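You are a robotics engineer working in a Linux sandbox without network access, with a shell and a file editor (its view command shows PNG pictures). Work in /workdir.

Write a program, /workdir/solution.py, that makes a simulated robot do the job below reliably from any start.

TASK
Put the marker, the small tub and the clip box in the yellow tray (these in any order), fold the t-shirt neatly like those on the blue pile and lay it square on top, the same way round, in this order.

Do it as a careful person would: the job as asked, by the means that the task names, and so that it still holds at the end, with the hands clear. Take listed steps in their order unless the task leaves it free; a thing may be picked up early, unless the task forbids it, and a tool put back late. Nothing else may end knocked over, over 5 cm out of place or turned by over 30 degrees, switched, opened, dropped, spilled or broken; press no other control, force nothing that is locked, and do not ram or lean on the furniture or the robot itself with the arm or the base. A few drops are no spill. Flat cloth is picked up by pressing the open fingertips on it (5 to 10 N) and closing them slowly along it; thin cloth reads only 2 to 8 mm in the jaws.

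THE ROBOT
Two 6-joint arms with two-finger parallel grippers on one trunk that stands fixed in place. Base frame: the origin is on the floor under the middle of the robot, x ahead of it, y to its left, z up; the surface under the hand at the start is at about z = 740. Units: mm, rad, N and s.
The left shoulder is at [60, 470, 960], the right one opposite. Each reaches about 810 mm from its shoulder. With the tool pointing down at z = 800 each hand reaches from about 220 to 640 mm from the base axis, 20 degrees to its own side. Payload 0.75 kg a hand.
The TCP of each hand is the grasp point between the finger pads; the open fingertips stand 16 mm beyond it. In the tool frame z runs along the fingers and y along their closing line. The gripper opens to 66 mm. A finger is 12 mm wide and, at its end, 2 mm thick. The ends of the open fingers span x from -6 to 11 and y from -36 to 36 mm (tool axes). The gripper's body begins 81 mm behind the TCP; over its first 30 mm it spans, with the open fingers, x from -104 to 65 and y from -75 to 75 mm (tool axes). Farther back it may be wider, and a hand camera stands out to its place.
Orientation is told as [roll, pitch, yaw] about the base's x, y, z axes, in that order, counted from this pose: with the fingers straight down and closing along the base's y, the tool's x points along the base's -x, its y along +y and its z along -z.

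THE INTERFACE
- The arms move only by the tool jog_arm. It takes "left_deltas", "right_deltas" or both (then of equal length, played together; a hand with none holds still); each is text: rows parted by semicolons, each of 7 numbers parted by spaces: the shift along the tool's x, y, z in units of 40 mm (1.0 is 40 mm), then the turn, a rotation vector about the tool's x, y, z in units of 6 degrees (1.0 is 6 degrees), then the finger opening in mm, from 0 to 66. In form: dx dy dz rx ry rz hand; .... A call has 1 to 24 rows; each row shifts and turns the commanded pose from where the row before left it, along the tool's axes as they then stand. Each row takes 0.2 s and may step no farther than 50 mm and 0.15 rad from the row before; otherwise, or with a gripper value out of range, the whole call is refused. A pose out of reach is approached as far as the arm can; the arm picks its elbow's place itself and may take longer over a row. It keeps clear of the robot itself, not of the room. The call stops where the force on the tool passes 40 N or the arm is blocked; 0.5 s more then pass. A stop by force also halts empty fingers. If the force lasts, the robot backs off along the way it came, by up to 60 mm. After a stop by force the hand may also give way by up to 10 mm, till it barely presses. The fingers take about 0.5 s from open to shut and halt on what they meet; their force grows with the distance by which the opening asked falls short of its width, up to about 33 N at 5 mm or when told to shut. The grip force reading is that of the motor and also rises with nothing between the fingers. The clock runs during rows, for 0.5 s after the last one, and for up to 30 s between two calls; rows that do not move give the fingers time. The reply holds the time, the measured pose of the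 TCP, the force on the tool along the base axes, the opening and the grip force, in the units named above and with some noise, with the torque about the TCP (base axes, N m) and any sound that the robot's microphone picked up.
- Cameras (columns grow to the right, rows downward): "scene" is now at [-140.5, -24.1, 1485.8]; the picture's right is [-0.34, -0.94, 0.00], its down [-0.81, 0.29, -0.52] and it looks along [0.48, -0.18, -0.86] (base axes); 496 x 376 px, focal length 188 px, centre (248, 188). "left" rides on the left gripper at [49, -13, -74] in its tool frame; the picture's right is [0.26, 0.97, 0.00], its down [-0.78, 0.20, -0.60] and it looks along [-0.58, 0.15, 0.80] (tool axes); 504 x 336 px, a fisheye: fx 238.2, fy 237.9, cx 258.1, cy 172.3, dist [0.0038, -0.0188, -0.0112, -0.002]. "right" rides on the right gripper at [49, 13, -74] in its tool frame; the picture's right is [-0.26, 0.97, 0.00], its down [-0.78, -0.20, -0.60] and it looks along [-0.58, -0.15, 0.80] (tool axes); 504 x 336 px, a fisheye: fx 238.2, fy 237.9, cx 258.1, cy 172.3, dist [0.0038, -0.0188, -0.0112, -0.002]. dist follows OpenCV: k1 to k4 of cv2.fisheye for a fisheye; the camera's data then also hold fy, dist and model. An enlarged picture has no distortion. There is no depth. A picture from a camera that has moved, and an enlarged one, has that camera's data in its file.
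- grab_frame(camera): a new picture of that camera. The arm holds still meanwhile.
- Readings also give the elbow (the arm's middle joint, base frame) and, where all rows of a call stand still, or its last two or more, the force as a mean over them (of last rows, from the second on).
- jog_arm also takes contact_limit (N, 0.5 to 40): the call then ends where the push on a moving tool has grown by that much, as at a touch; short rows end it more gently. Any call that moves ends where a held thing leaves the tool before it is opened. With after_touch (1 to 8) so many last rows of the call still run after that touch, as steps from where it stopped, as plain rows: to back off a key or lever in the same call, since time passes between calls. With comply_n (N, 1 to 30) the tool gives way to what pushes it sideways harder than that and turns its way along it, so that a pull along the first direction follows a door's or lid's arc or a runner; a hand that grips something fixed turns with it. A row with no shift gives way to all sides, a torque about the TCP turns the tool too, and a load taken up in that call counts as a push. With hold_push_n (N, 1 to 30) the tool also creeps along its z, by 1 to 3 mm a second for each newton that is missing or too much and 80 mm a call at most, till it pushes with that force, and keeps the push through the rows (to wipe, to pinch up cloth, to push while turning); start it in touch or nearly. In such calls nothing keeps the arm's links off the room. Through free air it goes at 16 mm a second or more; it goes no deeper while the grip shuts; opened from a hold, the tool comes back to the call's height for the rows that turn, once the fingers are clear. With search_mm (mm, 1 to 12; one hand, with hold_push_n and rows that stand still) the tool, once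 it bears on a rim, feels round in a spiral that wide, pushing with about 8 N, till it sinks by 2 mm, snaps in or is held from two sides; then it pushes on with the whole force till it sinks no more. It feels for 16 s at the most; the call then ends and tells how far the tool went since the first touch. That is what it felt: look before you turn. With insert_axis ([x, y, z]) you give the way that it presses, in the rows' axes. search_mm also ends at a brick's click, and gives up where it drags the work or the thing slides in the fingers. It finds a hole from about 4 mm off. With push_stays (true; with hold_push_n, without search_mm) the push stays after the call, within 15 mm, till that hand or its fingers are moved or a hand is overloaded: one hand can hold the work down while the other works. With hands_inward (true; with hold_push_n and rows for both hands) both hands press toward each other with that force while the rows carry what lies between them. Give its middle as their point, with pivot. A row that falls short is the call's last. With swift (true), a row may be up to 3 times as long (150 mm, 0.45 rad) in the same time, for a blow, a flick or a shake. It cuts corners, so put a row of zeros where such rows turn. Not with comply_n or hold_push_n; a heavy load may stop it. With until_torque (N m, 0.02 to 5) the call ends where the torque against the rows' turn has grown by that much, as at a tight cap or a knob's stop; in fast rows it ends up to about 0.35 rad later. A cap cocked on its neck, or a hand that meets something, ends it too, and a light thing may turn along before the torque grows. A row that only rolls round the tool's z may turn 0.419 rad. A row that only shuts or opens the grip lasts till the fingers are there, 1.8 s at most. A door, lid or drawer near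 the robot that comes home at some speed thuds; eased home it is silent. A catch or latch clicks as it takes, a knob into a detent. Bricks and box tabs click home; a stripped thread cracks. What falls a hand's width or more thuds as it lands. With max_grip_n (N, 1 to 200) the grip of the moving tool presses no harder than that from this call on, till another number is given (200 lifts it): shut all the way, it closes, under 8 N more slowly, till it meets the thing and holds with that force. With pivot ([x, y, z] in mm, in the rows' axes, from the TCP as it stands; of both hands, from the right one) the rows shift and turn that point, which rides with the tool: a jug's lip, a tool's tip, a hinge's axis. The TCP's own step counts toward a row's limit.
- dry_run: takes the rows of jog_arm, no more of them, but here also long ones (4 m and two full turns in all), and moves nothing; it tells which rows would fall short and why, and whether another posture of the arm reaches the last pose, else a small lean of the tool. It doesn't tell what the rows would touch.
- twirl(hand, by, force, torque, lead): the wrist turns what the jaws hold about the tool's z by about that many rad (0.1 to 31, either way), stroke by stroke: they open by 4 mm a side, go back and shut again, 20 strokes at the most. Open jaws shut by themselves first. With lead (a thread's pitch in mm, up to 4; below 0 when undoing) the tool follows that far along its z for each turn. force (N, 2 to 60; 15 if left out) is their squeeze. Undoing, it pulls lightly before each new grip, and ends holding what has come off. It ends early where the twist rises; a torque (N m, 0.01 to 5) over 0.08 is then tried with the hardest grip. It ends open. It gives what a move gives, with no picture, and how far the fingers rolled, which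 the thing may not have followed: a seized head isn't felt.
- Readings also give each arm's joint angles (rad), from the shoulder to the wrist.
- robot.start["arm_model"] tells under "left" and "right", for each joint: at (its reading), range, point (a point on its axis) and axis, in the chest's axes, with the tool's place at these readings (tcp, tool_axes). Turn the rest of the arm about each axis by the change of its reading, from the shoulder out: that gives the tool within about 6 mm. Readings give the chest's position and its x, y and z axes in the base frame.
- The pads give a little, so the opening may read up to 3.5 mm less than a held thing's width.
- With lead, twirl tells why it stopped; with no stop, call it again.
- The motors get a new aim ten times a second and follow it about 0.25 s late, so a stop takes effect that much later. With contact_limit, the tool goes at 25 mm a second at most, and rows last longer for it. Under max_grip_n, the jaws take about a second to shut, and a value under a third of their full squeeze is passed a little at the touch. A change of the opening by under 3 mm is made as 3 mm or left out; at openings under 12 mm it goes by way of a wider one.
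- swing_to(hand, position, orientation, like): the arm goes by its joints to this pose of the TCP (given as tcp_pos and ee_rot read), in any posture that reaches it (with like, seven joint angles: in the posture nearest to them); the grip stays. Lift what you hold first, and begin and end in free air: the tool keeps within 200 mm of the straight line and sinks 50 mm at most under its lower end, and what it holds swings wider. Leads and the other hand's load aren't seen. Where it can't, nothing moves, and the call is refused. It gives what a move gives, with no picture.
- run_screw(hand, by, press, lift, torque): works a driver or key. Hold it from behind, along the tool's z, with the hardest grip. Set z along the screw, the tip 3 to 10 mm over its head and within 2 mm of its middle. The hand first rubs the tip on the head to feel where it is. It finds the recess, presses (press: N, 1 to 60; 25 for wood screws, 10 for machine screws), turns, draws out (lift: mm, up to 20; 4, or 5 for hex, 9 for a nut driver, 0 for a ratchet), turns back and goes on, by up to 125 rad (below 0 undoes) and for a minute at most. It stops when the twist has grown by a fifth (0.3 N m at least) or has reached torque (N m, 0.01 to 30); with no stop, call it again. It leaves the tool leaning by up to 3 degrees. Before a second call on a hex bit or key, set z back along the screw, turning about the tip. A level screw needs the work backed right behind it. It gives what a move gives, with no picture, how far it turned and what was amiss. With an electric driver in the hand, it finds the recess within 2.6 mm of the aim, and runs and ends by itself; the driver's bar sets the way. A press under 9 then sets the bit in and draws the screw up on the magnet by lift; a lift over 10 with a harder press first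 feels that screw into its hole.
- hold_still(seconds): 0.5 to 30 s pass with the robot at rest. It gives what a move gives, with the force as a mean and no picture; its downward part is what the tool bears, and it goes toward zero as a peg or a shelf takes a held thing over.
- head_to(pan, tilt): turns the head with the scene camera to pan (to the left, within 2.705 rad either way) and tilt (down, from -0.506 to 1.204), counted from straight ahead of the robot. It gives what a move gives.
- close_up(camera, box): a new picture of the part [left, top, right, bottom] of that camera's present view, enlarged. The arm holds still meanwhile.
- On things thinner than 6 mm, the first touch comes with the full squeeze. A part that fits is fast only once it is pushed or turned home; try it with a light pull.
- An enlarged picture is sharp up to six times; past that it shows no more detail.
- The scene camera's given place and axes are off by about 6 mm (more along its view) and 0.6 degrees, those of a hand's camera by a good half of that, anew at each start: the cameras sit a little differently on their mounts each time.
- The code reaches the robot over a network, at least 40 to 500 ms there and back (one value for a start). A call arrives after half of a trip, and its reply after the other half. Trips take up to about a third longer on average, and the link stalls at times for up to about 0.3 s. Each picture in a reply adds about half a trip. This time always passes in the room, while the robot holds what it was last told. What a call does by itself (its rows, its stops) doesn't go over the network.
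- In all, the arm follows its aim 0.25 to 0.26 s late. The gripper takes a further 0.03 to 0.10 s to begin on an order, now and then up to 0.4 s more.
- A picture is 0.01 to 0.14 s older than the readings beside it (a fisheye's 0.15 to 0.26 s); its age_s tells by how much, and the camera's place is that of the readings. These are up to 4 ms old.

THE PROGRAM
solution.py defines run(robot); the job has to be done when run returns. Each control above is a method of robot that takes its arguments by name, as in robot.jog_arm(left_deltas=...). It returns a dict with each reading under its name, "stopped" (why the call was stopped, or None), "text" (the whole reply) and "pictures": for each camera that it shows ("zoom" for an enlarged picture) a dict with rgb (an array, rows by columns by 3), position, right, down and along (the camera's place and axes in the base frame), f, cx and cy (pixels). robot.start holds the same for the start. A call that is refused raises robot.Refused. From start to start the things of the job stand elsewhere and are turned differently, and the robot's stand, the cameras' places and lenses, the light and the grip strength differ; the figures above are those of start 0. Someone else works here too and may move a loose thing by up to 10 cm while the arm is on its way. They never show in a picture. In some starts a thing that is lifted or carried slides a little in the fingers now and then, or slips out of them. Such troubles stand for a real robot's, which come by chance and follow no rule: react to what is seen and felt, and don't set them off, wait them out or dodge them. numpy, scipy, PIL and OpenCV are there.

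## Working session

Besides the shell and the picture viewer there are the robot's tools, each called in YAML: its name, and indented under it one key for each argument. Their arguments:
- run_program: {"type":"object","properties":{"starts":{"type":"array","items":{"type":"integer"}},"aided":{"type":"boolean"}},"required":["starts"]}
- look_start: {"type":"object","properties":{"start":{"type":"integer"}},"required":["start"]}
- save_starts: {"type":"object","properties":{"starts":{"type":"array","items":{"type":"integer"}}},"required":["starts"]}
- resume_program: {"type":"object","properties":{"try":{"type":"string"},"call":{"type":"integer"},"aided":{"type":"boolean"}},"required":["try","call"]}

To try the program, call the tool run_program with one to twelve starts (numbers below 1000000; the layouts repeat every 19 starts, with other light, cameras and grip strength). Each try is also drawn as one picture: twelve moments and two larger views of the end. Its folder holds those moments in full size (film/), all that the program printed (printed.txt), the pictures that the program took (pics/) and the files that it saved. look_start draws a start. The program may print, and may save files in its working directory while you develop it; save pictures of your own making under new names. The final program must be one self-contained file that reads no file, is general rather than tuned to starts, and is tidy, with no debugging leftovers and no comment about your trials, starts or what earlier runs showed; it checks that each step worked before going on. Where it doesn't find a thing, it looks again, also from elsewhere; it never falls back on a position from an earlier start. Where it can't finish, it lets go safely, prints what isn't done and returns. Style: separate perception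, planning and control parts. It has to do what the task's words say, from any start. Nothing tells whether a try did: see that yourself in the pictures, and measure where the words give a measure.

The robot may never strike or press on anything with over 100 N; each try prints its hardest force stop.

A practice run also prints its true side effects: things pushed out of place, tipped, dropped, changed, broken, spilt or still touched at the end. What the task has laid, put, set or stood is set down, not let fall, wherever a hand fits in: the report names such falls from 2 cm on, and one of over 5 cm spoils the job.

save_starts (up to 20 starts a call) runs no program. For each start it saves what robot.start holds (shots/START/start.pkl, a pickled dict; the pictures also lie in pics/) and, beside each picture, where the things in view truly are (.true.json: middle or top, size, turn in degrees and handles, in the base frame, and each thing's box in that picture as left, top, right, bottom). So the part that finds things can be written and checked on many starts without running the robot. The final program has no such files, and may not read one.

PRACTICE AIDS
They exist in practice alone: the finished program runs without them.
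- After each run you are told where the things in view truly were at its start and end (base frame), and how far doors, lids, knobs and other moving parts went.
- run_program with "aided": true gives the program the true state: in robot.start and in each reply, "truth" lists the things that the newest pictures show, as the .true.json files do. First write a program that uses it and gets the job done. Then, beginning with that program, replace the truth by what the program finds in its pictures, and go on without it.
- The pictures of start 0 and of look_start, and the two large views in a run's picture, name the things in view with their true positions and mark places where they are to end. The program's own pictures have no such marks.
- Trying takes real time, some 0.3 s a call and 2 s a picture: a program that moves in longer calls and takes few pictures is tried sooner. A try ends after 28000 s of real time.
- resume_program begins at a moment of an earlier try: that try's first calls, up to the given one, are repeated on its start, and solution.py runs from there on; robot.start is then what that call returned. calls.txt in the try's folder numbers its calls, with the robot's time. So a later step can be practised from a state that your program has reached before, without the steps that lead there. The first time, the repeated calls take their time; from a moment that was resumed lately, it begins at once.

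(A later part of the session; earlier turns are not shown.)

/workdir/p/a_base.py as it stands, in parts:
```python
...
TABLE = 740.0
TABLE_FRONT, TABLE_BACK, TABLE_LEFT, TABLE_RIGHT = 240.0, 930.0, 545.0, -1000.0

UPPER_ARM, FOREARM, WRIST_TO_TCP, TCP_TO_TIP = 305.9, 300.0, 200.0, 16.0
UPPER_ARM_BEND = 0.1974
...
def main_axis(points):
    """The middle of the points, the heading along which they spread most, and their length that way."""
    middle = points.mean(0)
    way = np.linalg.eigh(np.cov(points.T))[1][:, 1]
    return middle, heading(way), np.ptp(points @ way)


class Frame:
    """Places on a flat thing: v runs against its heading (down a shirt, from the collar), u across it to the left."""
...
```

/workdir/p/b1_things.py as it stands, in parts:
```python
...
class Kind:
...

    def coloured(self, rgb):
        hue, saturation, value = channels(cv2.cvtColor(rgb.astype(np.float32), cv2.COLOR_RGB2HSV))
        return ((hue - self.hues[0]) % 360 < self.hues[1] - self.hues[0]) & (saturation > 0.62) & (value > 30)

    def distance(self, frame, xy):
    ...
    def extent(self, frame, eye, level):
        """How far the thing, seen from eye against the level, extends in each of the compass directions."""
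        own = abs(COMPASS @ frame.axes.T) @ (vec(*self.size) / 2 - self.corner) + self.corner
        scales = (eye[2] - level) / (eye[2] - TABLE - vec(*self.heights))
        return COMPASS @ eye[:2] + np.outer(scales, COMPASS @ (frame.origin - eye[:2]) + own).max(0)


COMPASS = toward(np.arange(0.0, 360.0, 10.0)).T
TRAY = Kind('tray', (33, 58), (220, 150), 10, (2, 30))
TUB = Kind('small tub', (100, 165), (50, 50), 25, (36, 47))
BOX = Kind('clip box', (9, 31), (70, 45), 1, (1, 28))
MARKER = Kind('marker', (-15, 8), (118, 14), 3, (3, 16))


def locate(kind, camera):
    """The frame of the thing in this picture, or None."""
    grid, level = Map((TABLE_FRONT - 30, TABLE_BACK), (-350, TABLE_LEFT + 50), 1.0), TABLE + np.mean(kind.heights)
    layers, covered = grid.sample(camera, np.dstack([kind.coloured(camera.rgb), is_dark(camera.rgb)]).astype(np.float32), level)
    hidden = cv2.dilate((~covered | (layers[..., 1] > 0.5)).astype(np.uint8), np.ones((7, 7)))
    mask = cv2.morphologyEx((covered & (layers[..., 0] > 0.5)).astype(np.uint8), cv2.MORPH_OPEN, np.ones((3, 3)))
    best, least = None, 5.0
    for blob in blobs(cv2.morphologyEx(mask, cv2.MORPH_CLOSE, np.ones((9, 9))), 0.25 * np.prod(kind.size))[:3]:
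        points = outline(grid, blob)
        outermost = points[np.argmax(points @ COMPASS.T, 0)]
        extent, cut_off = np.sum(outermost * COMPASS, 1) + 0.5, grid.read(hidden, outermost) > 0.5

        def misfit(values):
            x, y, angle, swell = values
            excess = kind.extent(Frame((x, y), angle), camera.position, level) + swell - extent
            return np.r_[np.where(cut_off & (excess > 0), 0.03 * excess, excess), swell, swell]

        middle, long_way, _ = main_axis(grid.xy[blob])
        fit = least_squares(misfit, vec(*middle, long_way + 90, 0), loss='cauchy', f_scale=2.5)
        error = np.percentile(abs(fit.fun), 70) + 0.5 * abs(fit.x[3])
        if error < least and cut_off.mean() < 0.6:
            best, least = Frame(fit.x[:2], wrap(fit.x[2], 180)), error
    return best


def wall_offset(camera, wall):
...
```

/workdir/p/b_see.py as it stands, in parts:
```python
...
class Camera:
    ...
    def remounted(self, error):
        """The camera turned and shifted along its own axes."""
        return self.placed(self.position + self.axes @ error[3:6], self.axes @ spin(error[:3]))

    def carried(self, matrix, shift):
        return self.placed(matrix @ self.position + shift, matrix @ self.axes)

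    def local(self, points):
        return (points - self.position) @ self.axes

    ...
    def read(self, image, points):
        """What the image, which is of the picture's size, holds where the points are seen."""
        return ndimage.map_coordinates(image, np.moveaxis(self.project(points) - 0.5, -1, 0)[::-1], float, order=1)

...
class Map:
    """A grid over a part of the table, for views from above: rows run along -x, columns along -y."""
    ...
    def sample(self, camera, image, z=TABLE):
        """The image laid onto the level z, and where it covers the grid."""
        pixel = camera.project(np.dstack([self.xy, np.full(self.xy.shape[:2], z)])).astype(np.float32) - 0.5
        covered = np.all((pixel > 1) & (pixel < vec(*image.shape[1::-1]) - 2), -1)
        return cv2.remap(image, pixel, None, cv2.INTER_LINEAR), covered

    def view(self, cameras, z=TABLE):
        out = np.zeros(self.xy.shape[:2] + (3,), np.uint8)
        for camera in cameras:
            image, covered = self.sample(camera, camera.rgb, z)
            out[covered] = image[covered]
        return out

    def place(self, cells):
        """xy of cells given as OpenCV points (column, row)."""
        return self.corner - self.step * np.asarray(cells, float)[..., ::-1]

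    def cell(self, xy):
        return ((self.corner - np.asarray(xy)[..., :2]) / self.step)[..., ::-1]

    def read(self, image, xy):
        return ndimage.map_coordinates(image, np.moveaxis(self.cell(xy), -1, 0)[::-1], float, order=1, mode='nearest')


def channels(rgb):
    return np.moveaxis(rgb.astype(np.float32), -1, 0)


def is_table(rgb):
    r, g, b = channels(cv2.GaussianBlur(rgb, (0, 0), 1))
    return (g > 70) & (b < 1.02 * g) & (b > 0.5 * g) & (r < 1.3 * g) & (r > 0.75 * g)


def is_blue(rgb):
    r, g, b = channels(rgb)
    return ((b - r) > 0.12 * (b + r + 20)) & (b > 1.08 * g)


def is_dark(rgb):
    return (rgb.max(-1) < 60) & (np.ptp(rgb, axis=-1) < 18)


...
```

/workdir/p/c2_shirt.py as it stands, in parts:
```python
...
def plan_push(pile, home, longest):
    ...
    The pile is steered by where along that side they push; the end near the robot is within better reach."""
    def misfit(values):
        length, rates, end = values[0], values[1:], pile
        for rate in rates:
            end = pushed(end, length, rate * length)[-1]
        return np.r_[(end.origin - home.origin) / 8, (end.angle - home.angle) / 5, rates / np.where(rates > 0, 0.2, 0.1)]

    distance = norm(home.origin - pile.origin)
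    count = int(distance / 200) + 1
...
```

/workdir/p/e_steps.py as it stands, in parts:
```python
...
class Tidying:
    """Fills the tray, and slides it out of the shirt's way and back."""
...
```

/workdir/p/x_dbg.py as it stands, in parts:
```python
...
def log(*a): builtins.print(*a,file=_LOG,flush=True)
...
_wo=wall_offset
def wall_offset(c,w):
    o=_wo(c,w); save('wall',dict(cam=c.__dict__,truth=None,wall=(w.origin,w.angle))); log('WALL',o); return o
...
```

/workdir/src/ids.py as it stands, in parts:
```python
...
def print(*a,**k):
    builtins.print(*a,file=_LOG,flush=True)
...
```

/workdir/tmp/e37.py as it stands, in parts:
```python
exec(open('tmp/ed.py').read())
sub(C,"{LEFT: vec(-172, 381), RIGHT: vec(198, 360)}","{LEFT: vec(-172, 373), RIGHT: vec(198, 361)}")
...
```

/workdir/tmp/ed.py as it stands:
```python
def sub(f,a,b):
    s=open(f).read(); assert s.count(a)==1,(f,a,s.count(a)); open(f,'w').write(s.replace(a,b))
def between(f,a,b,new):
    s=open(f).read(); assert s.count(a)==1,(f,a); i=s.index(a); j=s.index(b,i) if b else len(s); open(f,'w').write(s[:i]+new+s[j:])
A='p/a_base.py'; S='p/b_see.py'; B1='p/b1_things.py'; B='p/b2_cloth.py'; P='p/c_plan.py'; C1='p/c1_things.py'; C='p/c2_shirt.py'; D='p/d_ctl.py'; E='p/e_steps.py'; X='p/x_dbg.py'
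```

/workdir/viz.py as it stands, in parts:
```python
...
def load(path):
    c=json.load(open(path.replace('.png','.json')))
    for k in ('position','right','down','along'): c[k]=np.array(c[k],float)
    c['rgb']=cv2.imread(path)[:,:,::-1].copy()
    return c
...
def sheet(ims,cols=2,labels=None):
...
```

```bash
cd /workdir; cp -r p old/p038pre; cat > tmp/e38.py <<'E'
exec(open('tmp/ed.py').read())
sub(S,'''def is_blue(rgb):''','''def balanced(rgb):
    """The picture without its colour cast, which shows on the table."""
    tint = np.median(np.vstack([rgb[is_table(rgb)], TABLE_COLOUR]), 0) / TABLE_COLOUR
    return (rgb * tint[1] / tint).astype(np.float32)


def is_blue(rgb):''')
sub(A,'''TABLE_FRONT, TABLE_BACK, TABLE_LEFT, TABLE_RIGHT = 240.0, 930.0, 545.0, -1000.0
''','''TABLE_FRONT, TABLE_BACK, TABLE_LEFT, TABLE_RIGHT = 240.0, 930.0, 545.0, -1000.0
TABLE_COLOUR = (200, 195, 170)
''')
sub(B1,'''    def coloured(self, rgb):
        hue, saturation, value = channels(cv2.cvtColor(rgb.astype(np.float32), cv2.COLOR_RGB2HSV))
        return ((hue - self.hues[0]) % 360 < self.hues[1] - self.hues[0]) & (saturation > 0.62) & (value > 30)
''','''    def coloured(self, rgb, cast=0.0):
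        hue, saturation, value = channels(cv2.cvtColor(balanced(rgb), cv2.COLOR_RGB2HSV))
        return ((hue - cast - self.hues[0]) % 360 < self.hues[1] - self.hues[0]) & (saturation > 0.58) & (value > 30)
''')
sub(B1,"(33, 58)","(34, 60)")
sub(B1,"(9, 31)","(10, 33)")
sub(B1,"(-15, 8)","(-15, 9)")
sub(B1,'''def locate(kind, camera):
    """The frame of the thing in this picture, or None."""
    grid, level = Map((TABLE_FRONT - 30, TABLE_BACK), (-350, TABLE_LEFT + 50), 1.0), TABLE + np.mean(kind.heights)
    layers, covered = grid.sample(camera, np.dstack([kind.coloured(camera.rgb), is_dark(camera.rgb)]).astype(np.float32), level)
''','''def fit_outline(kind, camera, coloured):
    """The frame in which the thing best fits a patch of the coloured pixels, or None."""
    grid, level = Map((TABLE_FRONT - 30, TABLE_BACK), (-350, TABLE_LEFT + 50), 1.0), TABLE + np.mean(kind.heights)
    layers, covered = grid.sample(camera, np.dstack([coloured, is_dark(camera.rgb)]).astype(np.float32), level)
''')
sub(B1,'''def wall_offset(''','''def locate(kind, camera):
    """The frame of the thing in this picture, or None.  The light shifts its hue a little."""
    frames = (fit_outline(kind, camera, kind.coloured(camera.rgb, cast)) for cast in (0, -4, 3))
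    return next(filter(None, frames), None)


def wall_offset(''')
E
python3 tmp/e38.py
cat > tmp/hue3.py <<'E'
import sys; sys.path.insert(0,'.')
import glob,pickle,re,numpy as np
from viz import load
from multiprocessing import Pool
def mod(p):
    g={'__name__':'builtins'}
    for f in 'a_base b_see b1_things'.split(): exec(open(f'{p}/{f}.py').read(),g)
    return g
O,N=mod('old/p038pre'),mod('p')
def job(d):
    cal=pickle.load(open(glob.glob(d+'/m01_cal.pkl')[0],'rb'))
    fs=[f for f in sorted(glob.glob(d+'/pics/*.png')) if ('zoom' in f or 'left' in f) and 43<=int(f.split('/')[-1][:3])<=135]
    out=[]
    for f in fs:
        p=load(f)
        for k in ('TRAY','TUB','BOX','MARKER'):
            r=[]
            for g in (O,N):
                c=g['Camera'](p)
                if 'zoom' in f: c=c.remounted(cal[0])
                r.append(g['locate'](g[k],c))
            out.append((f,k,[None if x is None else (*x.origin,x.angle) for x in r]))
    return out
ds=[d for d,_ in pickle.load(open('tmp/filled.pkl','rb'))]
with Pool(6) as p: R=sum(p.map(job,ds),[])
pickle.dump(R,open('tmp/hue3.pkl','wb'))
import collections
C=collections.Counter()
for f,k,(a,b) in R:
    cam='zoom' if 'zoom' in f else 'left'
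    st='none' if a is None and b is None else 'lost' if b is None else 'won' if a is None else 'same' if np.hypot(a[0]-b[0],a[1]-b[1])<4 else 'diff'
    C[cam,k,st]+=1
    if st in('lost','diff','won'): print(st,f[5:],k,None if a is None else np.round(a),None if b is None else np.round(b))
for k in sorted(C): print(k,C[k])
E
nproc; time python3 tmp/hue3.py | tail -150
```

```text
2
lost 033_start79/pics/058_zoom.png TUB [544. 269. -63.] None
diff 033_start79/pics/082_zoom.png MARKER [574. 120.  -5.] [569. 120.   0.]
diff 033_start79/pics/096_left.png MARKER [565. 131.   4.] [571. 132.  -2.]
won 033_start79/pics/119_zoom.png TRAY None [322. 206.  86.]
won 033_start79/pics/129_left.png TUB None [330. 297.   5.]
diff 033_start80/pics/103_zoom.png MARKER [645. 156.  21.] [649. 157.  15.]
won 033_start80/pics/117_zoom.png TRAY None [384. 201. -74.]
diff 033_start81/pics/102_left.png MARKER [657.  97.   9.] [650.  95.  18.]
diff 033_start81/pics/104_left.png MARKER [657.  98.  10.] [647.  94.  21.]
diff 033_start81/pics/125_zoom.png BOX [346. 103.  -1.] [352. 106. -13.]
diff 033_start81/pics/133_zoom.png BOX [346. 103.  -1.] [352. 106. -13.]
lost 033_start82/pics/056_zoom.png TUB [551. 283. -64.] None
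diff 033_start82/pics/071_left.png MARKER [622. 195.  21.] [618. 192.  27.]
won 033_start82/pics/077_zoom.png BOX None [549. 156. -12.]
diff 033_start82/pics/099_left.png MARKER [622. 192.  21.] [618. 190.  26.]
diff 033_start82/pics/101_left.png MARKER [623. 192.  19.] [618. 190.  25.]
won 033_start82/pics/135_left.png TUB None [348. 239. -87.]
won 033_start82/pics/135_left.png BOX None [350. 138.   0.]
diff 033_start82/pics/135_left.png MARKER [416. 177.  -5.] [409. 172.   2.]
diff 033_start83/pics/059_zoom.png MARKER [573. 163.   4.] [578. 169.  -1.]
diff 033_start83/pics/110_zoom.png MARKER [610. 184.   1.] [614. 189.   6.]
diff 033_start83/pics/125_zoom.png MARKER [376. 227.   7.] [381. 227.   1.]
won 033_start83/pics/135_left.png TUB None [315. 271. -14.]
won 033_start83/pics/135_left.png BOX None [305. 200.  69.]
won 033_start84/pics/050_left.png BOX None [487.  97. -43.]
diff 033_start84/pics/050_left.png MARKER [598. 119.   8.] [602. 116.  11.]
won 033_start84/pics/052_left.png BOX None [488.  96. -43.]
diff 033_start84/pics/072_left.png MARKER [608. 110.  17.] [604. 108.  23.]
diff 033_start84/pics/115_left.png MARKER [674. 171.  17.] [681. 172.  10.]
won 033_start84/pics/124_zoom.png MARKER None [726. 180.  26.]
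lost 033_start85/pics/083_zoom.png BOX [553. 139.  -0.] None
diff 033_start85/pics/083_zoom.png MARKER [614. 142.  24.] [601. 134.  41.]
won 033_start85/pics/122_zoom.png TRAY None [365. 179.  -4.]
won 033_start85/pics/132_left.png TUB None [351. 225. -21.]
won 033_start85/pics/132_left.png BOX None [346. 123.  -7.]
won 033_start86/pics/084_zoom.png BOX None [544.  65. -75.]
diff 033_start86/pics/097_left.png MARKER [651. 115.  38.] [655. 117.  34.]
won 033_start86/pics/133_zoom.png BOX None [327. 114.  -1.]
won 033_start86/pics/134_zoom.png BOX None [327. 114.  -1.]
diff 033_start87/pics/083_zoom.png MARKER [662. 145. -25.] [670. 146. -33.]
won 033_start87/pics/124_zoom.png TRAY None [367. 173. -77.]
won 033_start87/pics/134_left.png BOX None [317. 132.  -8.]
diff 033_start88/pics/072_left.png MARKER [582. 168.  16.] [578. 165.  22.]
won 033_start88/pics/128_left.png TUB None [316. 195. -26.]
diff 033_start89/pics/108_zoom.png MARKER [700. 177. -31.] [689. 182. -18.]
won 033_start89/pics/123_zoom.png TRAY None [355. 180.  -3.]
lost 033_start89/pics/123_zoom.png TUB [332. 242. -84.] None
won 033_start89/pics/132_left.png TUB None [335. 242. -35.]
won 033_start89/pics/132_left.png BOX None [336. 142.  -0.]
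diff 033_start90/pics/117_zoom.png MARKER [668. 206.  18.] [661. 203.  27.]
won 037_start100/pics/082_zoom.png MARKER None [654. 110.  11.]
diff 037_start100/pics/102_left.png MARKER [652.  90.  21.] [659.  93.  14.]
diff 037_start100/pics/119_left.png MARKER [654.  92.  18.] [651.  89.  23.]
diff 037_start100/pics/128_left.png MARKER [654.  93.  18.] [651.  91.  22.]
diff 037_start101/pics/074_left.png MARKER [621. 191.  20.] [616. 188.  26.]
diff 037_start101/pics/084_zoom.png MARKER [609. 189.  -0.] [600. 189. -10.]
won 037_start101/pics/097_left.png MARKER None [631. 187.  14.]
won 037_start101/pics/121_zoom.png BOX None [349. 145.   1.]
won 037_start101/pics/126_zoom.png TRAY None [349. 180.  78.]
won 037_start101/pics/130_zoom.png BOX None [350. 145.   0.]
won 037_start101/pics/131_zoom.png BOX None [350. 145.   1.]
lost 037_start102/pics/047_left.png BOX [504. 131. -12.] None
diff 037_start102/pics/057_zoom.png MARKER [572. 167.   3.] [576. 171.  -1.]
won 037_start102/pics/080_zoom.png BOX None [544. 100. -81.]
won 037_start102/pics/080_zoom.png MARKER None [575. 170.   5.]
diff 037_start102/pics/105_zoom.png MARKER [609. 182.   1.] [604. 182.   7.]
won 037_start102/pics/132_left.png TUB None [321. 272.   2.]
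diff 037_start91/pics/102_left.png MARKER [658. 118.  37.] [655. 115.  42.]
lost 037_start91/pics/123_zoom.png TRAY [390. 221. -79.] None
won 037_start91/pics/133_left.png TUB None [351. 295. -22.]
diff 037_start92/pics/056_zoom.png MARKER [680. 150.  34.] [679. 155.  32.]
diff 037_start92/pics/069_left.png MARKER [660. 152.  40.] [664. 154.  35.]
won 037_start92/pics/078_zoom.png MARKER None [643. 143.  -7.]
diff 037_start92/pics/091_left.png MARKER [689. 140.  38.] [686. 136.  42.]
diff 037_start92/pics/125_left.png MARKER [425. 190.  -9.] [418. 191.  -1.]
won 037_start93/pics/070_left.png TUB None [340. 262.  25.]
won 037_start93/pics/070_left.png BOX None [508. 115. -46.]
won 037_start93/pics/073_left.png TUB None [340. 263.  22.]
won 037_start93/pics/073_left.png BOX None [508. 115. -47.]
won 037_start93/pics/108_zoom.png MARKER None [664. 199. -21.]
lost 037_start94/pics/079_left.png TRAY [333. 128. -82.] None
won 037_start94/pics/108_left.png MARKER None [632. 181.   0.]
lost 037_start95/pics/055_zoom.png TUB [541. 258. -72.] None
diff 037_start95/pics/095_left.png MARKER [649. 160.  45.] [652. 163.  40.]
diff 037_start95/pics/103_zoom.png MARKER [693. 180.  39.] [705. 181.  28.]
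diff 037_start95/pics/116_zoom.png TRAY [350. 179. -60.] [364. 173. -68.]
won 037_start95/pics/126_left.png TUB None [331. 216.  75.]
won 037_start96/pics/056_zoom.png TUB None [551. 249. -64.]
diff 037_start96/pics/070_left.png MARKER [594. 172. -14.] [589. 173.  -9.]
diff 037_start96/pics/073_left.png MARKER [598. 171. -19.] [590. 173.  -9.]
won 037_start96/pics/105_zoom.png MARKER None [642. 185. -31.]
won 037_start96/pics/132_left.png BOX None [317. 127.  58.]
won 037_start97/pics/051_left.png BOX None [511. 145.  -4.]
diff 037_start97/pics/057_zoom.png MARKER [659. 165.  15.] [657. 169.  18.]
diff 037_start97/pics/078_zoom.png MARKER [661. 170.  12.] [656. 169.  18.]
won 037_start97/pics/088_zoom.png BOX None [331. 113.  -3.]
won 037_start97/pics/089_zoom.png BOX None [331. 113.  -3.]
won 037_start97/pics/093_zoom.png BOX None [331. 112.  -4.]
diff 037_start97/pics/094_zoom.png BOX [320. 109.   8.] [331. 113.  -4.]
diff 037_start97/pics/110_left.png MARKER [654. 172.  17.] [659. 173.  12.]
diff 037_start97/pics/113_left.png MARKER [654. 172.  17.] [660. 174.  11.]
won 037_start97/pics/120_zoom.png BOX None [331. 113.  -3.]
won 037_start97/pics/130_zoom.png BOX None [331. 113.  -4.]
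won 037_start97/pics/131_zoom.png BOX None [331. 113.  -3.]
won 037_start97/pics/134_zoom.png BOX None [332. 112.  -4.]
won 037_start97/pics/135_zoom.png BOX None [331. 113.  -5.]
won 037_start98/pics/064_zoom.png BOX None [501. 128. -43.]
won 037_start98/pics/065_zoom.png BOX None [502. 128. -44.]
lost 037_start98/pics/073_left.png TRAY [357. 253.  -9.] None
diff 037_start98/pics/073_left.png MARKER [569. 130.   1.] [564. 129.   6.]
diff 037_start98/pics/076_left.png MARKER [564. 130.   6.] [571. 127.  -1.]
won 037_start98/pics/082_zoom.png MARKER None [569. 120.   2.]
diff 037_start98/pics/103_zoom.png MARKER [606. 126.   7.] [602. 125.  12.]
won 037_start99/pics/087_zoom.png MARKER None [645. 147. -22.]
won 037_start99/pics/126_zoom.png TRAY None [382. 200. -74.]
diff 037_start99/pics/126_zoom.png MARKER [406. 211.  -2.] [400. 211.   6.]
('left', 'BOX', 'lost') 1
('left', 'BOX', 'none') 188
('left', 'BOX', 'same') 134
('left', 'BOX', 'won') 20
('left', 'MARKER', 'diff') 42
('left', 'MARKER', 'none') 28
('left', 'MARKER', 'same') 266
('left', 'MARKER', 'won') 7
('left', 'TRAY', 'diff') 2
('left', 'TRAY', 'lost') 3
('left', 'TRAY', 'none') 334
('left', 'TRAY', 'same') 1
('left', 'TRAY', 'won') 3
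('left', 'TUB', 'none') 214
('left', 'TUB', 'same') 111
('left', 'TUB', 'won') 18
('zoom', 'BOX', 'diff') 3
('zoom', 'BOX', 'lost') 3
('zoom', 'BOX', 'none') 101
('zoom', 'BOX', 'same') 516
('zoom', 'BOX', 'won') 24
('zoom', 'MARKER', 'diff') 32
('zoom', 'MARKER', 'none') 100
('zoom', 'MARKER', 'same') 502
('zoom', 'MARKER', 'won') 13
('zoom', 'TRAY', 'diff') 2
('zoom', 'TRAY', 'lost') 1
('zoom', 'TRAY', 'none') 90
('zoom', 'TRAY', 'same') 542
('zoom', 'TRAY', 'won') 12
('zoom', 'TUB', 'lost') 5
('zoom', 'TUB', 'none') 129
('zoom', 'TUB', 'same') 511
('zoom', 'TUB', 'won') 2
real	7m40.359s
user	13m50.326s
sys	1m13.893s
```

```bash
cd /workdir; cat shots/5/pics/000_scene.true.json | head -c 1500; echo; cat > tmp/hue4.py <<'E'
import sys; sys.path.insert(0,'.')
import glob,pickle,re,json,numpy as np
from viz import load
from multiprocessing import Pool
def mod(p):
    g={'__name__':'builtins'}
    for f in 'a_base b_see b1_things'.split(): exec(open(f'{p}/{f}.py').read(),g)
    return g
O,N=mod('old/p038pre'),mod('p')
Rc=np.array([[0.26,0.97,0.0],[-0.78,0.20,-0.60],[-0.58,0.15,0.80]]).T
u,_,vt=np.linalg.svd(Rc); Rc=u@vt
def job(d):
    cal=pickle.load(open(glob.glob(d+'/m01_cal.pkl')[0],'rb'))
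    L=open(d+'/log.txt').read()
    hov=[(m[1],float(m[2])) for m in re.finditer(r'## Tidying.hover \((small tub|clip box|marker).* t ([\d.]+) real',L)]
    ts=[float(l.split()[1]) for l in open(d+'/calls.txt') if 'grab_frame' in l and 'left' in l]
    fs=sorted(glob.glob(d+'/pics/*left.png'))[1:]
    assert len(ts)==len(fs)
    out=[]
    for t,f in zip(ts,fs):
        h=[x for x in hov if x[1]<t<x[1]+8]
        if not h: continue
        k={'small tub':'TUB','clip box':'BOX','marker':'MARKER'}[h[-1][0]]
        p=load(f); r=[]
        for g in (O,N):
            c=g['Camera'](p); ax=c.axes@Rc.T; tcp=c.position-ax@np.array([49,-13,-74.])
            c=c.remounted(cal[2]['left']).carried(*g['arm_error'](g['joint_axes']('left',tcp,ax),cal[1]['left']))
            r.append(g['locate'](g[k],c))
        out.append((f,k,[None if x is None else (*x.origin,x.angle) for x in r]))
    return out
ds=[d for d,_ in pickle.load(open('tmp/filled.pkl','rb'))]
with Pool(2) as p: R=sum(p.map(job,ds),[])
import collections
C=collections.Counter()
for f,k,(a,b) in R:
    st='none' if a is None and b is None else 'lost' if b is None else 'won' if a is None else 'same' if np.hypot(a[0]-b[0],a[1]-b[1])<2.5 and (k=='TUB' or abs(a[2]-b[2])<3) else 'diff'
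    C[k,st]+=1
    if st!='same': print(st,f[5:],k,None if a is None else np.round(a),None if b is None else np.round(b))
for k in sorted(C): print(k,C[k])
E
time python3 tmp/hue4.py
```

```text
{"time_s": 0.0, "things": [{"name": "marker", "centre": [654.0, 100.0, 750.0], "size": [120.0, 20.0, 20.0], "yaw": -79.0, "tilt": 0, "foot_top_z": [740.0, 760.0], "box": [169, 111, 198, 124]}, {"name": "yellow tray", "top": [372.0, 147.0, 744.0], "size": [210.0, 140.0], "yaw": -89.0}, {"name": "small tub", "centre": [512.0, 208.0, 763.0], "size": [52.0, 52.0, 47.0], "yaw": -58.0, "tilt": 0, "foot_top_z": [740.0, 787.0], "box": [147, 136, 165, 155]}, {"name": "clip box", "centre": [518.0, 118.0, 754.0], "size": [70.0, 45.0, 28.0], "yaw": -90.0, "tilt": 0, "foot_top_z": [740.0, 768.0], "box": [171, 135, 191, 151]}, {"name": "work t-shirt", "centre": [543.0, -171.0, 757.0], "corners": [[378.0, -31.0, 749.0], [291.0, -436.0, 742.0], [769.0, -450.0, 742.0], [664.0, 1.0, 742.0]], "top_z": 820.0, "own_corners": [[769.0, -450.0, 742.0], [291.0, -436.0, 742.0], [457.0, 14.0, 743.0], [637.0, -1.0, 741.0]], "lies_open": 0.49, "neck": [566.0, -48.0, 776.0], "box": [203, 85, 338, 170]}, {"name": "yellow tray", "centre": [372.0, 147.0, 755.0], "size": [220.0, 150.0, 30.0], "yaw": -89.0, "tilt": 0, "foot_top_z": [740.0, 770.0], "box": [142, 152, 209, 200]}]}multiprocessing.pool.RemoteTraceback: 
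"""
Traceback (most recent call last):
  File "/workdir/tmp/hue4.py", line 18, in job
    assert len(ts)==len(fs)
           ^^^^^^^^^^^^^^^^
AssertionError
"""

The above exception was the direct cause of the following exception:

Traceback (most recent call last):
  File "/workdir/tmp/hue4.py", line 32, in <module>
    with Pool(2) as p: R=sum(p.map(job,ds),[])
                             ~~~~~^^^^^^^^
AssertionError

real	0m0.663s
user	0m0.700s
sys	0m0.110s
```

```bash
cd /workdir; sed -n 1,60p runs/037_start96/calls.txt | cut -c1-150; cat runs/037_start96/pics/048_left.json 2>/dev/null | head -c 600; ls runs/037_start96/pics | grep left.png | tr '\n' ' '
```

```text
1 2.9 s swing_to
2 6.2 s swing_to
3 7.5 s head_to
4 7.5 s grab_frame
5 7.7 s close_up
6 7.9 s close_up
7 8.0 s close_up
8 8.2 s close_up
9 10.0 s jog_arm
10 11.0 s jog_arm
11 11.1 s grab_frame
12 11.2 s grab_frame
13 12.6 s jog_arm
14 13.6 s jog_arm
15 13.7 s grab_frame
16 13.9 s grab_frame
17 15.6 s jog_arm
18 16.6 s jog_arm
19 16.7 s grab_frame
20 16.8 s grab_frame
21 17.9 s jog_arm
22 18.9 s jog_arm
23 19.0 s grab_frame
24 19.2 s grab_frame
25 20.7 s jog_arm
26 21.8 s jog_arm
27 21.9 s grab_frame
28 22.0 s grab_frame
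29 23.3 s jog_arm
30 24.3 s jog_arm
31 24.4 s grab_frame
32 24.6 s grab_frame
33 26.0 s jog_arm
34 27.0 s jog_arm
35 27.1 s grab_frame
36 27.2 s grab_frame
37 33.9 s jog_arm
38 34.0 s close_up
39 35.7 s jog_arm
40 36.8 s jog_arm
41 37.8 s jog_arm
42 37.9 s grab_frame
43 39.0 s jog_arm
44 39.1 s grab_frame
45 40.1 s jog_arm
46 41.3 s jog_arm
47 43.1 s jog_arm
48 44.4 s jog_arm
49 44.5 s close_up
50 46.2 s jog_arm
51 47.2 s jog_arm
52 48.6 s jog_arm
53 49.5 s jog_arm
54 52.1 s jog_arm
55 53.5 s jog_arm
56 54.8 s jog_arm
57 54.9 s close_up
58 57.0 s jog_arm
59 58.2 s jog_arm
60 59.2 s jog_arm
000_left.png 012_left.png 017_left.png 021_left.png 026_left.png 030_left.png 035_left.png 039_left.png 047_left.png 050_left.png 070_left.png 073_left.png 095_left.png 098_left.png 132_left.png 308_left.png 
```

```bash
cd /workdir; python3 - <<'E'
s=open('tmp/hue4.py').read()
s=s.replace("if 'grab_frame' in l and 'left' in l]","if 'grab_frame' in l]")
s=s.replace("fs=sorted(glob.glob(d+'/pics/*left.png'))[1:]","fs=[f for f in sorted(glob.glob(d+'/pics/*.png')) if 'zoom' not in f and '/000_' not in f]")
s=s.replace("if not h: continue","if not h or 'left' not in f: continue")
open('tmp/hue4.py','w').write(s)
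E
time python3 tmp/hue4.py
```

```text
diff 027_start59/pics/099_left.png MARKER [662. 170.  13.] [659. 168.  17.]
diff 027_start60/pics/093_left.png MARKER [570. 118.   2.] [573. 118.  -1.]
diff 027_start60/pics/095_left.png MARKER [568. 117.   4.] [574. 118.  -3.]
diff 027_start61/pics/097_left.png MARKER [604. 140.  24.] [606. 141.  21.]
diff 027_start63/pics/099_left.png MARKER [627. 194.  17.] [624. 193.  21.]
diff 027_start65/pics/099_left.png MARKER [607. 113.  19.] [612. 115.  13.]
won 031_start70/pics/098_left.png MARKER None [654. 165. -19.]
diff 031_start72/pics/100_left.png MARKER [670. 120.  30.] [666. 116.  36.]
diff 031_start73/pics/097_left.png MARKER [679. 151.  35.] [681. 153.  32.]
won 031_start75/pics/095_left.png MARKER None [636. 170.   2.]
lost 031_start78/pics/098_left.png MARKER [659. 170.  17.] None
diff 033_start80/pics/094_left.png MARKER [610. 146.  18.] [607. 145.  21.]
diff 033_start83/pics/102_left.png MARKER [572. 168.   6.] [575. 168.   1.]
diff 033_start86/pics/097_left.png MARKER [661. 109.  41.] [656. 102.  51.]
none 033_start87/pics/097_left.png MARKER None None
diff 033_start90/pics/101_left.png MARKER [615. 190.  26.] [619. 192.  22.]
diff 037_start100/pics/097_left.png MARKER [650.  97.  17.] [647.  96.  21.]
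diff 037_start100/pics/099_left.png MARKER [650.  97.  16.] [655.  98.  11.]
diff 037_start100/pics/122_left.png MARKER [646.  95.  22.] [651.  97.  16.]
none 037_start101/pics/097_left.png MARKER None None
won 037_start101/pics/100_left.png MARKER None [633. 193.  13.]
diff 037_start91/pics/099_left.png MARKER [664. 116.  36.] [670. 119.  29.]
diff 037_start91/pics/102_left.png MARKER [661. 113.  41.] [669. 119.  29.]
diff 037_start92/pics/091_left.png MARKER [675. 151.  37.] [672. 148.  42.]
won 037_start93/pics/073_left.png BOX None [506. 103. -47.]
won 037_start94/pics/104_left.png MARKER None [638. 171.   0.]
diff 037_start95/pics/095_left.png MARKER [642. 162.  45.] [639. 157.  52.]
diff 037_start97/pics/070_left.png BOX [521. 138.   1.] [519. 137.  -4.]
diff 037_start97/pics/072_left.png BOX [521. 138.   1.] [519. 136.  -4.]
diff 037_start97/pics/101_left.png MARKER [657. 168.  17.] [654. 165.  22.]
('BOX', 'diff') 2
('BOX', 'same') 88
('BOX', 'won') 1
('MARKER', 'diff') 20
('MARKER', 'lost') 1
('MARKER', 'none') 2
('MARKER', 'same') 71
('MARKER', 'won') 4
('TUB', 'same') 94
real	0m30.046s
user	0m54.686s
sys	0m3.912s
```

```bash
cd /workdir; cat > tmp/hue5.py <<'E'
import sys; sys.path.insert(0,'.')
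exec(open('tmp/hue4.py').read().split('def job')[0])
import cv2
from viz import sheet
ims=[];lab=[]
for f in ['037_start91/pics/102_left.png','033_start86/pics/097_left.png','033_start87/pics/097_left.png','027_start60/pics/095_left.png']:
    f='runs/'+f; d=f.split('/pics')[0]; cal=pickle.load(open(glob.glob(d+'/m01_cal.pkl')[0],'rb')); p=load(f)
    g=N; c=g['Camera'](p); ax=c.axes@Rc.T; tcp=c.position-ax@np.array([49,-13,-74.])
    c=c.remounted(cal[2]['left']).carried(*g['arm_error'](g['joint_axes']('left',tcp,ax),cal[1]['left']))
    ims.append(cv2.resize(c.rgb[:,:,::-1],(600,400))); lab.append(f[5:17])
    s=int(re.findall(r'start(\d+)',d)[0])%19
    t=[t for t in json.load(open(f'shots/{s}/pics/000_scene.true.json'))['things'] if t['name']=='marker'][0]; print(t)
    x,y=t['centre'][:2]
    M=g['Map']((x-70,x+70),(y-105,y+105),.35)
    im=M.view([c],749.5)[:,:,::-1].copy()
    mk=M.sample(c,g['MARKER'].coloured(c.rgb).astype(np.float32),749.5)[0]>.5
    cv2.drawContours(im,cv2.findContours(mk.astype(np.uint8),cv2.RETR_LIST,cv2.CHAIN_APPROX_NONE)[0],-1,(255,255,0),1)
    for fr,col in((g['Frame']((x,y),t['yaw']+90),(0,255,0)),(g['locate'](g['MARKER'],c),(255,0,0))):
        if fr: cv2.polylines(im,[M.cell(fr.place([(-60,-8),(60,-8),(60,8),(-60,8)])).astype(np.int32)],True,col,1)
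    ims.append(cv2.resize(im,(600,400))); lab.append('')
cv2.imwrite('tmp/a.png',sheet(ims,2,lab))
E
python3 tmp/hue5.py
```

```text
{'name': 'marker', 'centre': [667.0, 120.0, 750.0], 'size': [120.0, 20.0, 20.0], 'yaw': -59.0, 'tilt': 0, 'foot_top_z': [740.0, 760.0], 'box': [179, 121, 202, 137]}
{'name': 'marker', 'centre': [663.0, 112.0, 750.0], 'size': [120.0, 20.0, 20.0], 'yaw': -53.0, 'tilt': 0, 'foot_top_z': [740.0, 760.0], 'box': [178, 171, 197, 186]}
{'name': 'marker', 'centre': [647.0, 130.0, 750.0], 'size': [120.0, 20.0, 20.0], 'yaw': -104.0, 'tilt': 0, 'foot_top_z': [740.0, 760.0], 'box': [160, 170, 183, 176]}
{'name': 'marker', 'centre': [569.0, 117.0, 750.0], 'size': [120.0, 20.0, 20.0], 'yaw': -92.0, 'tilt': 0, 'foot_top_z': [740.0, 760.0], 'box': [180, 158, 204, 166]}
```

View /workdir/tmp/a.png

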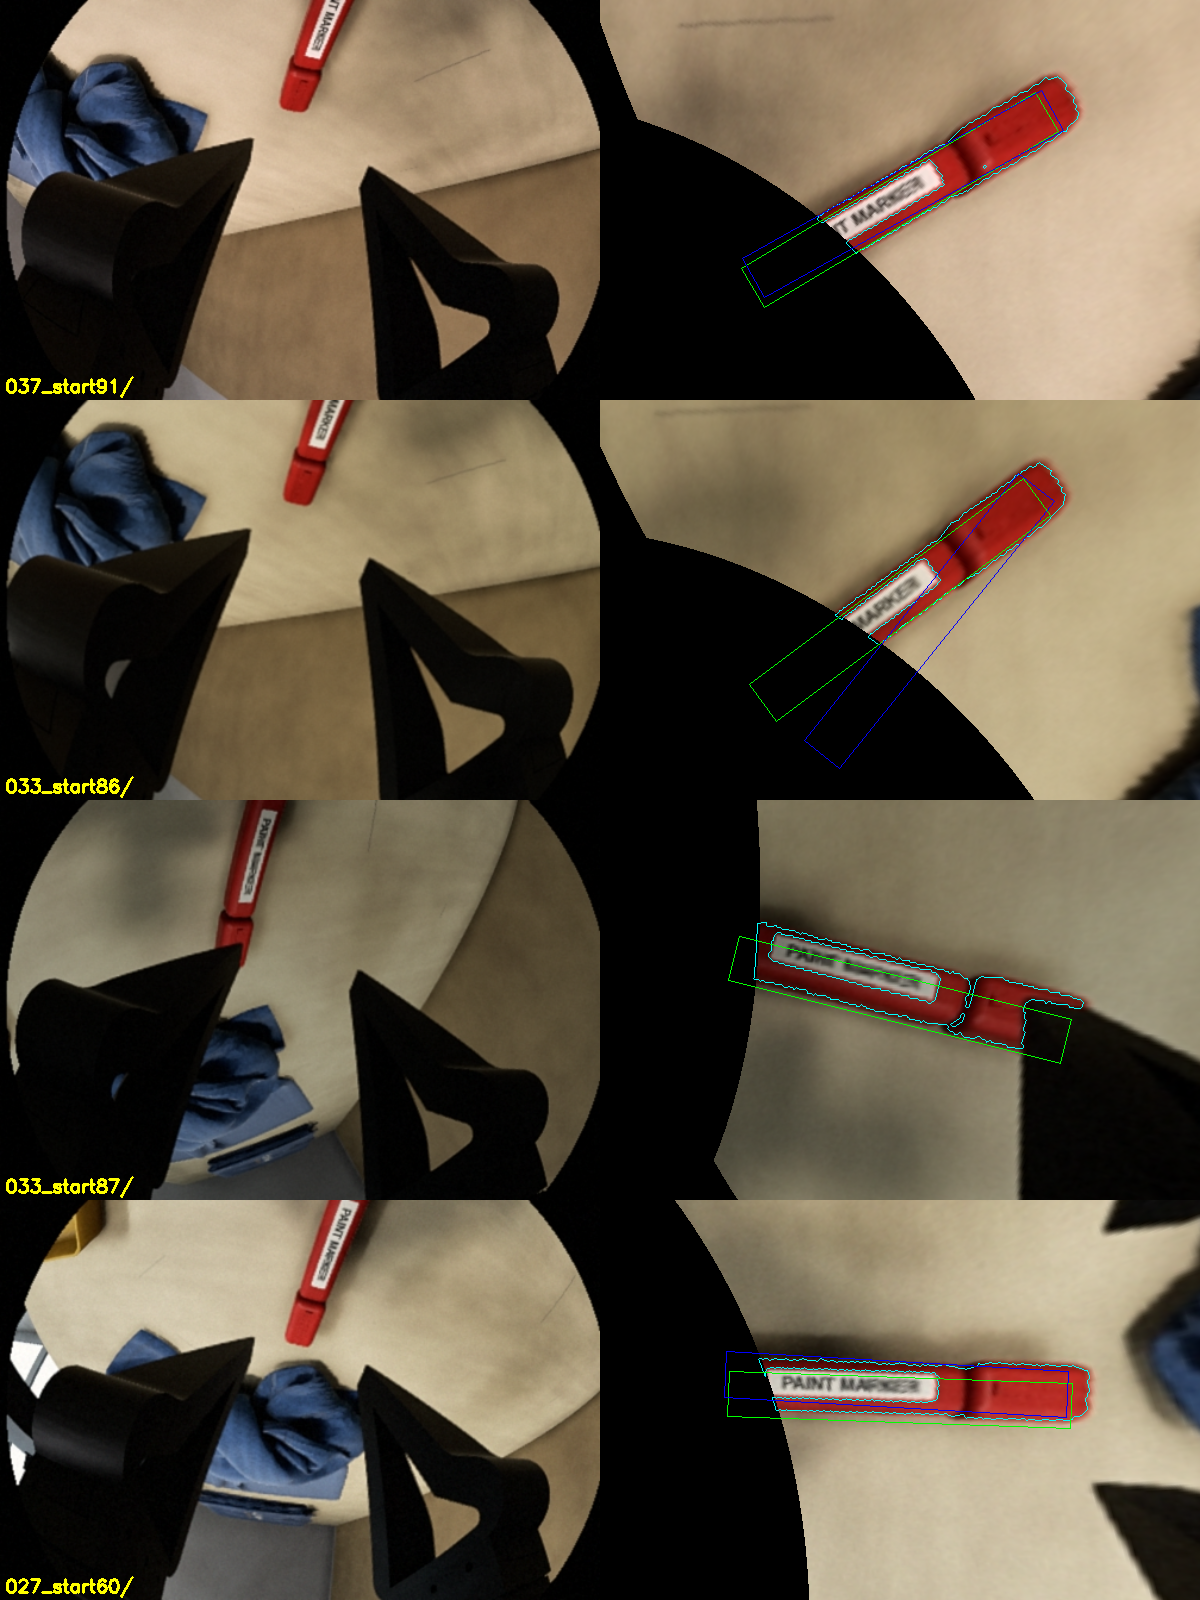

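```bash
cd /workdir; cat > tmp/e38b.py <<'E'
exec(open('tmp/ed.py').read())
sub(B1,'''        def misfit(values):
            x, y, angle, swell = values
            excess = kind.extent(Frame((x, y), angle), camera.position, level) + swell - extent
            return np.r_[np.where(cut_off & (excess > 0), 0.03 * excess, excess), swell, swell]

        middle, long_way, _ = main_axis(grid.xy[blob])
''','''        middle, long_way, _ = main_axis(grid.xy[blob])

        def misfit(values):
            x, y, angle, swell = values
            excess = kind.extent(Frame((x, y), angle), camera.position, level) + swell - extent
            return np.r_[np.where(cut_off & (excess > 0), 0.03 * excess, excess), swell, swell, slender * (angle - long_way - 90)]

''')
sub(B1,'''    best, least = None, 5.0
''','''    best, least, slender = None, 5.0, 3 * (kind.size[0] > 4 * kind.size[1])
''')
sub(B1,'''> 0.5

        middle''','''> 0.5
        middle''')
E
python3 tmp/e38b.py; cat >> tmp/hue4.py <<'E'
E_=[[],[]]
for f,k,r in R:
    if k!='MARKER' or None in r: continue
    s=int(re.findall(r'start(\d+)',f)[0])%19
    t=[t for t in json.load(open(f'shots/{s}/pics/000_scene.true.json'))['things'] if t['name']=='marker'][0]
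    fr=N['Frame'](t['centre'][:2],t['yaw']+90)
    if np.hypot(*fr.local(r[0][:2]))>20: continue
    for i in (0,1): E_[i].append((*fr.local(r[i][:2]),N['wrap'](r[i][2]-fr.angle,180)))
for e in E_: e=np.array(e); print(len(e),e.mean(0).round(1),e.std(0).round(1),abs(e).max(0).round(1))
E
python3 tmp/hue4.py | grep -v ^diff
```

```text
won 031_start70/pics/098_left.png MARKER None [654. 165. -19.]
won 031_start75/pics/095_left.png MARKER None [636. 170.   1.]
lost 031_start78/pics/098_left.png MARKER [659. 170.  17.] None
none 033_start87/pics/097_left.png MARKER None None
none 037_start101/pics/097_left.png MARKER None None
won 037_start101/pics/100_left.png MARKER None [632. 192.  15.]
won 037_start93/pics/073_left.png BOX None [506. 103. -47.]
won 037_start94/pics/104_left.png MARKER None [636. 171.   3.]
('BOX', 'diff') 2
('BOX', 'same') 88
('BOX', 'won') 1
('MARKER', 'diff') 19
('MARKER', 'lost') 1
('MARKER', 'none') 2
('MARKER', 'same') 72
('MARKER', 'won') 4
('TUB', 'same') 94
84 [-0.1  0.7  2.1] [3.5 3.2 3.2] [19.7  9.  10.7]
84 [-0.2  0.8  2.3] [3.8 2.6 2.5] [21.2  5.8  6.4]
```

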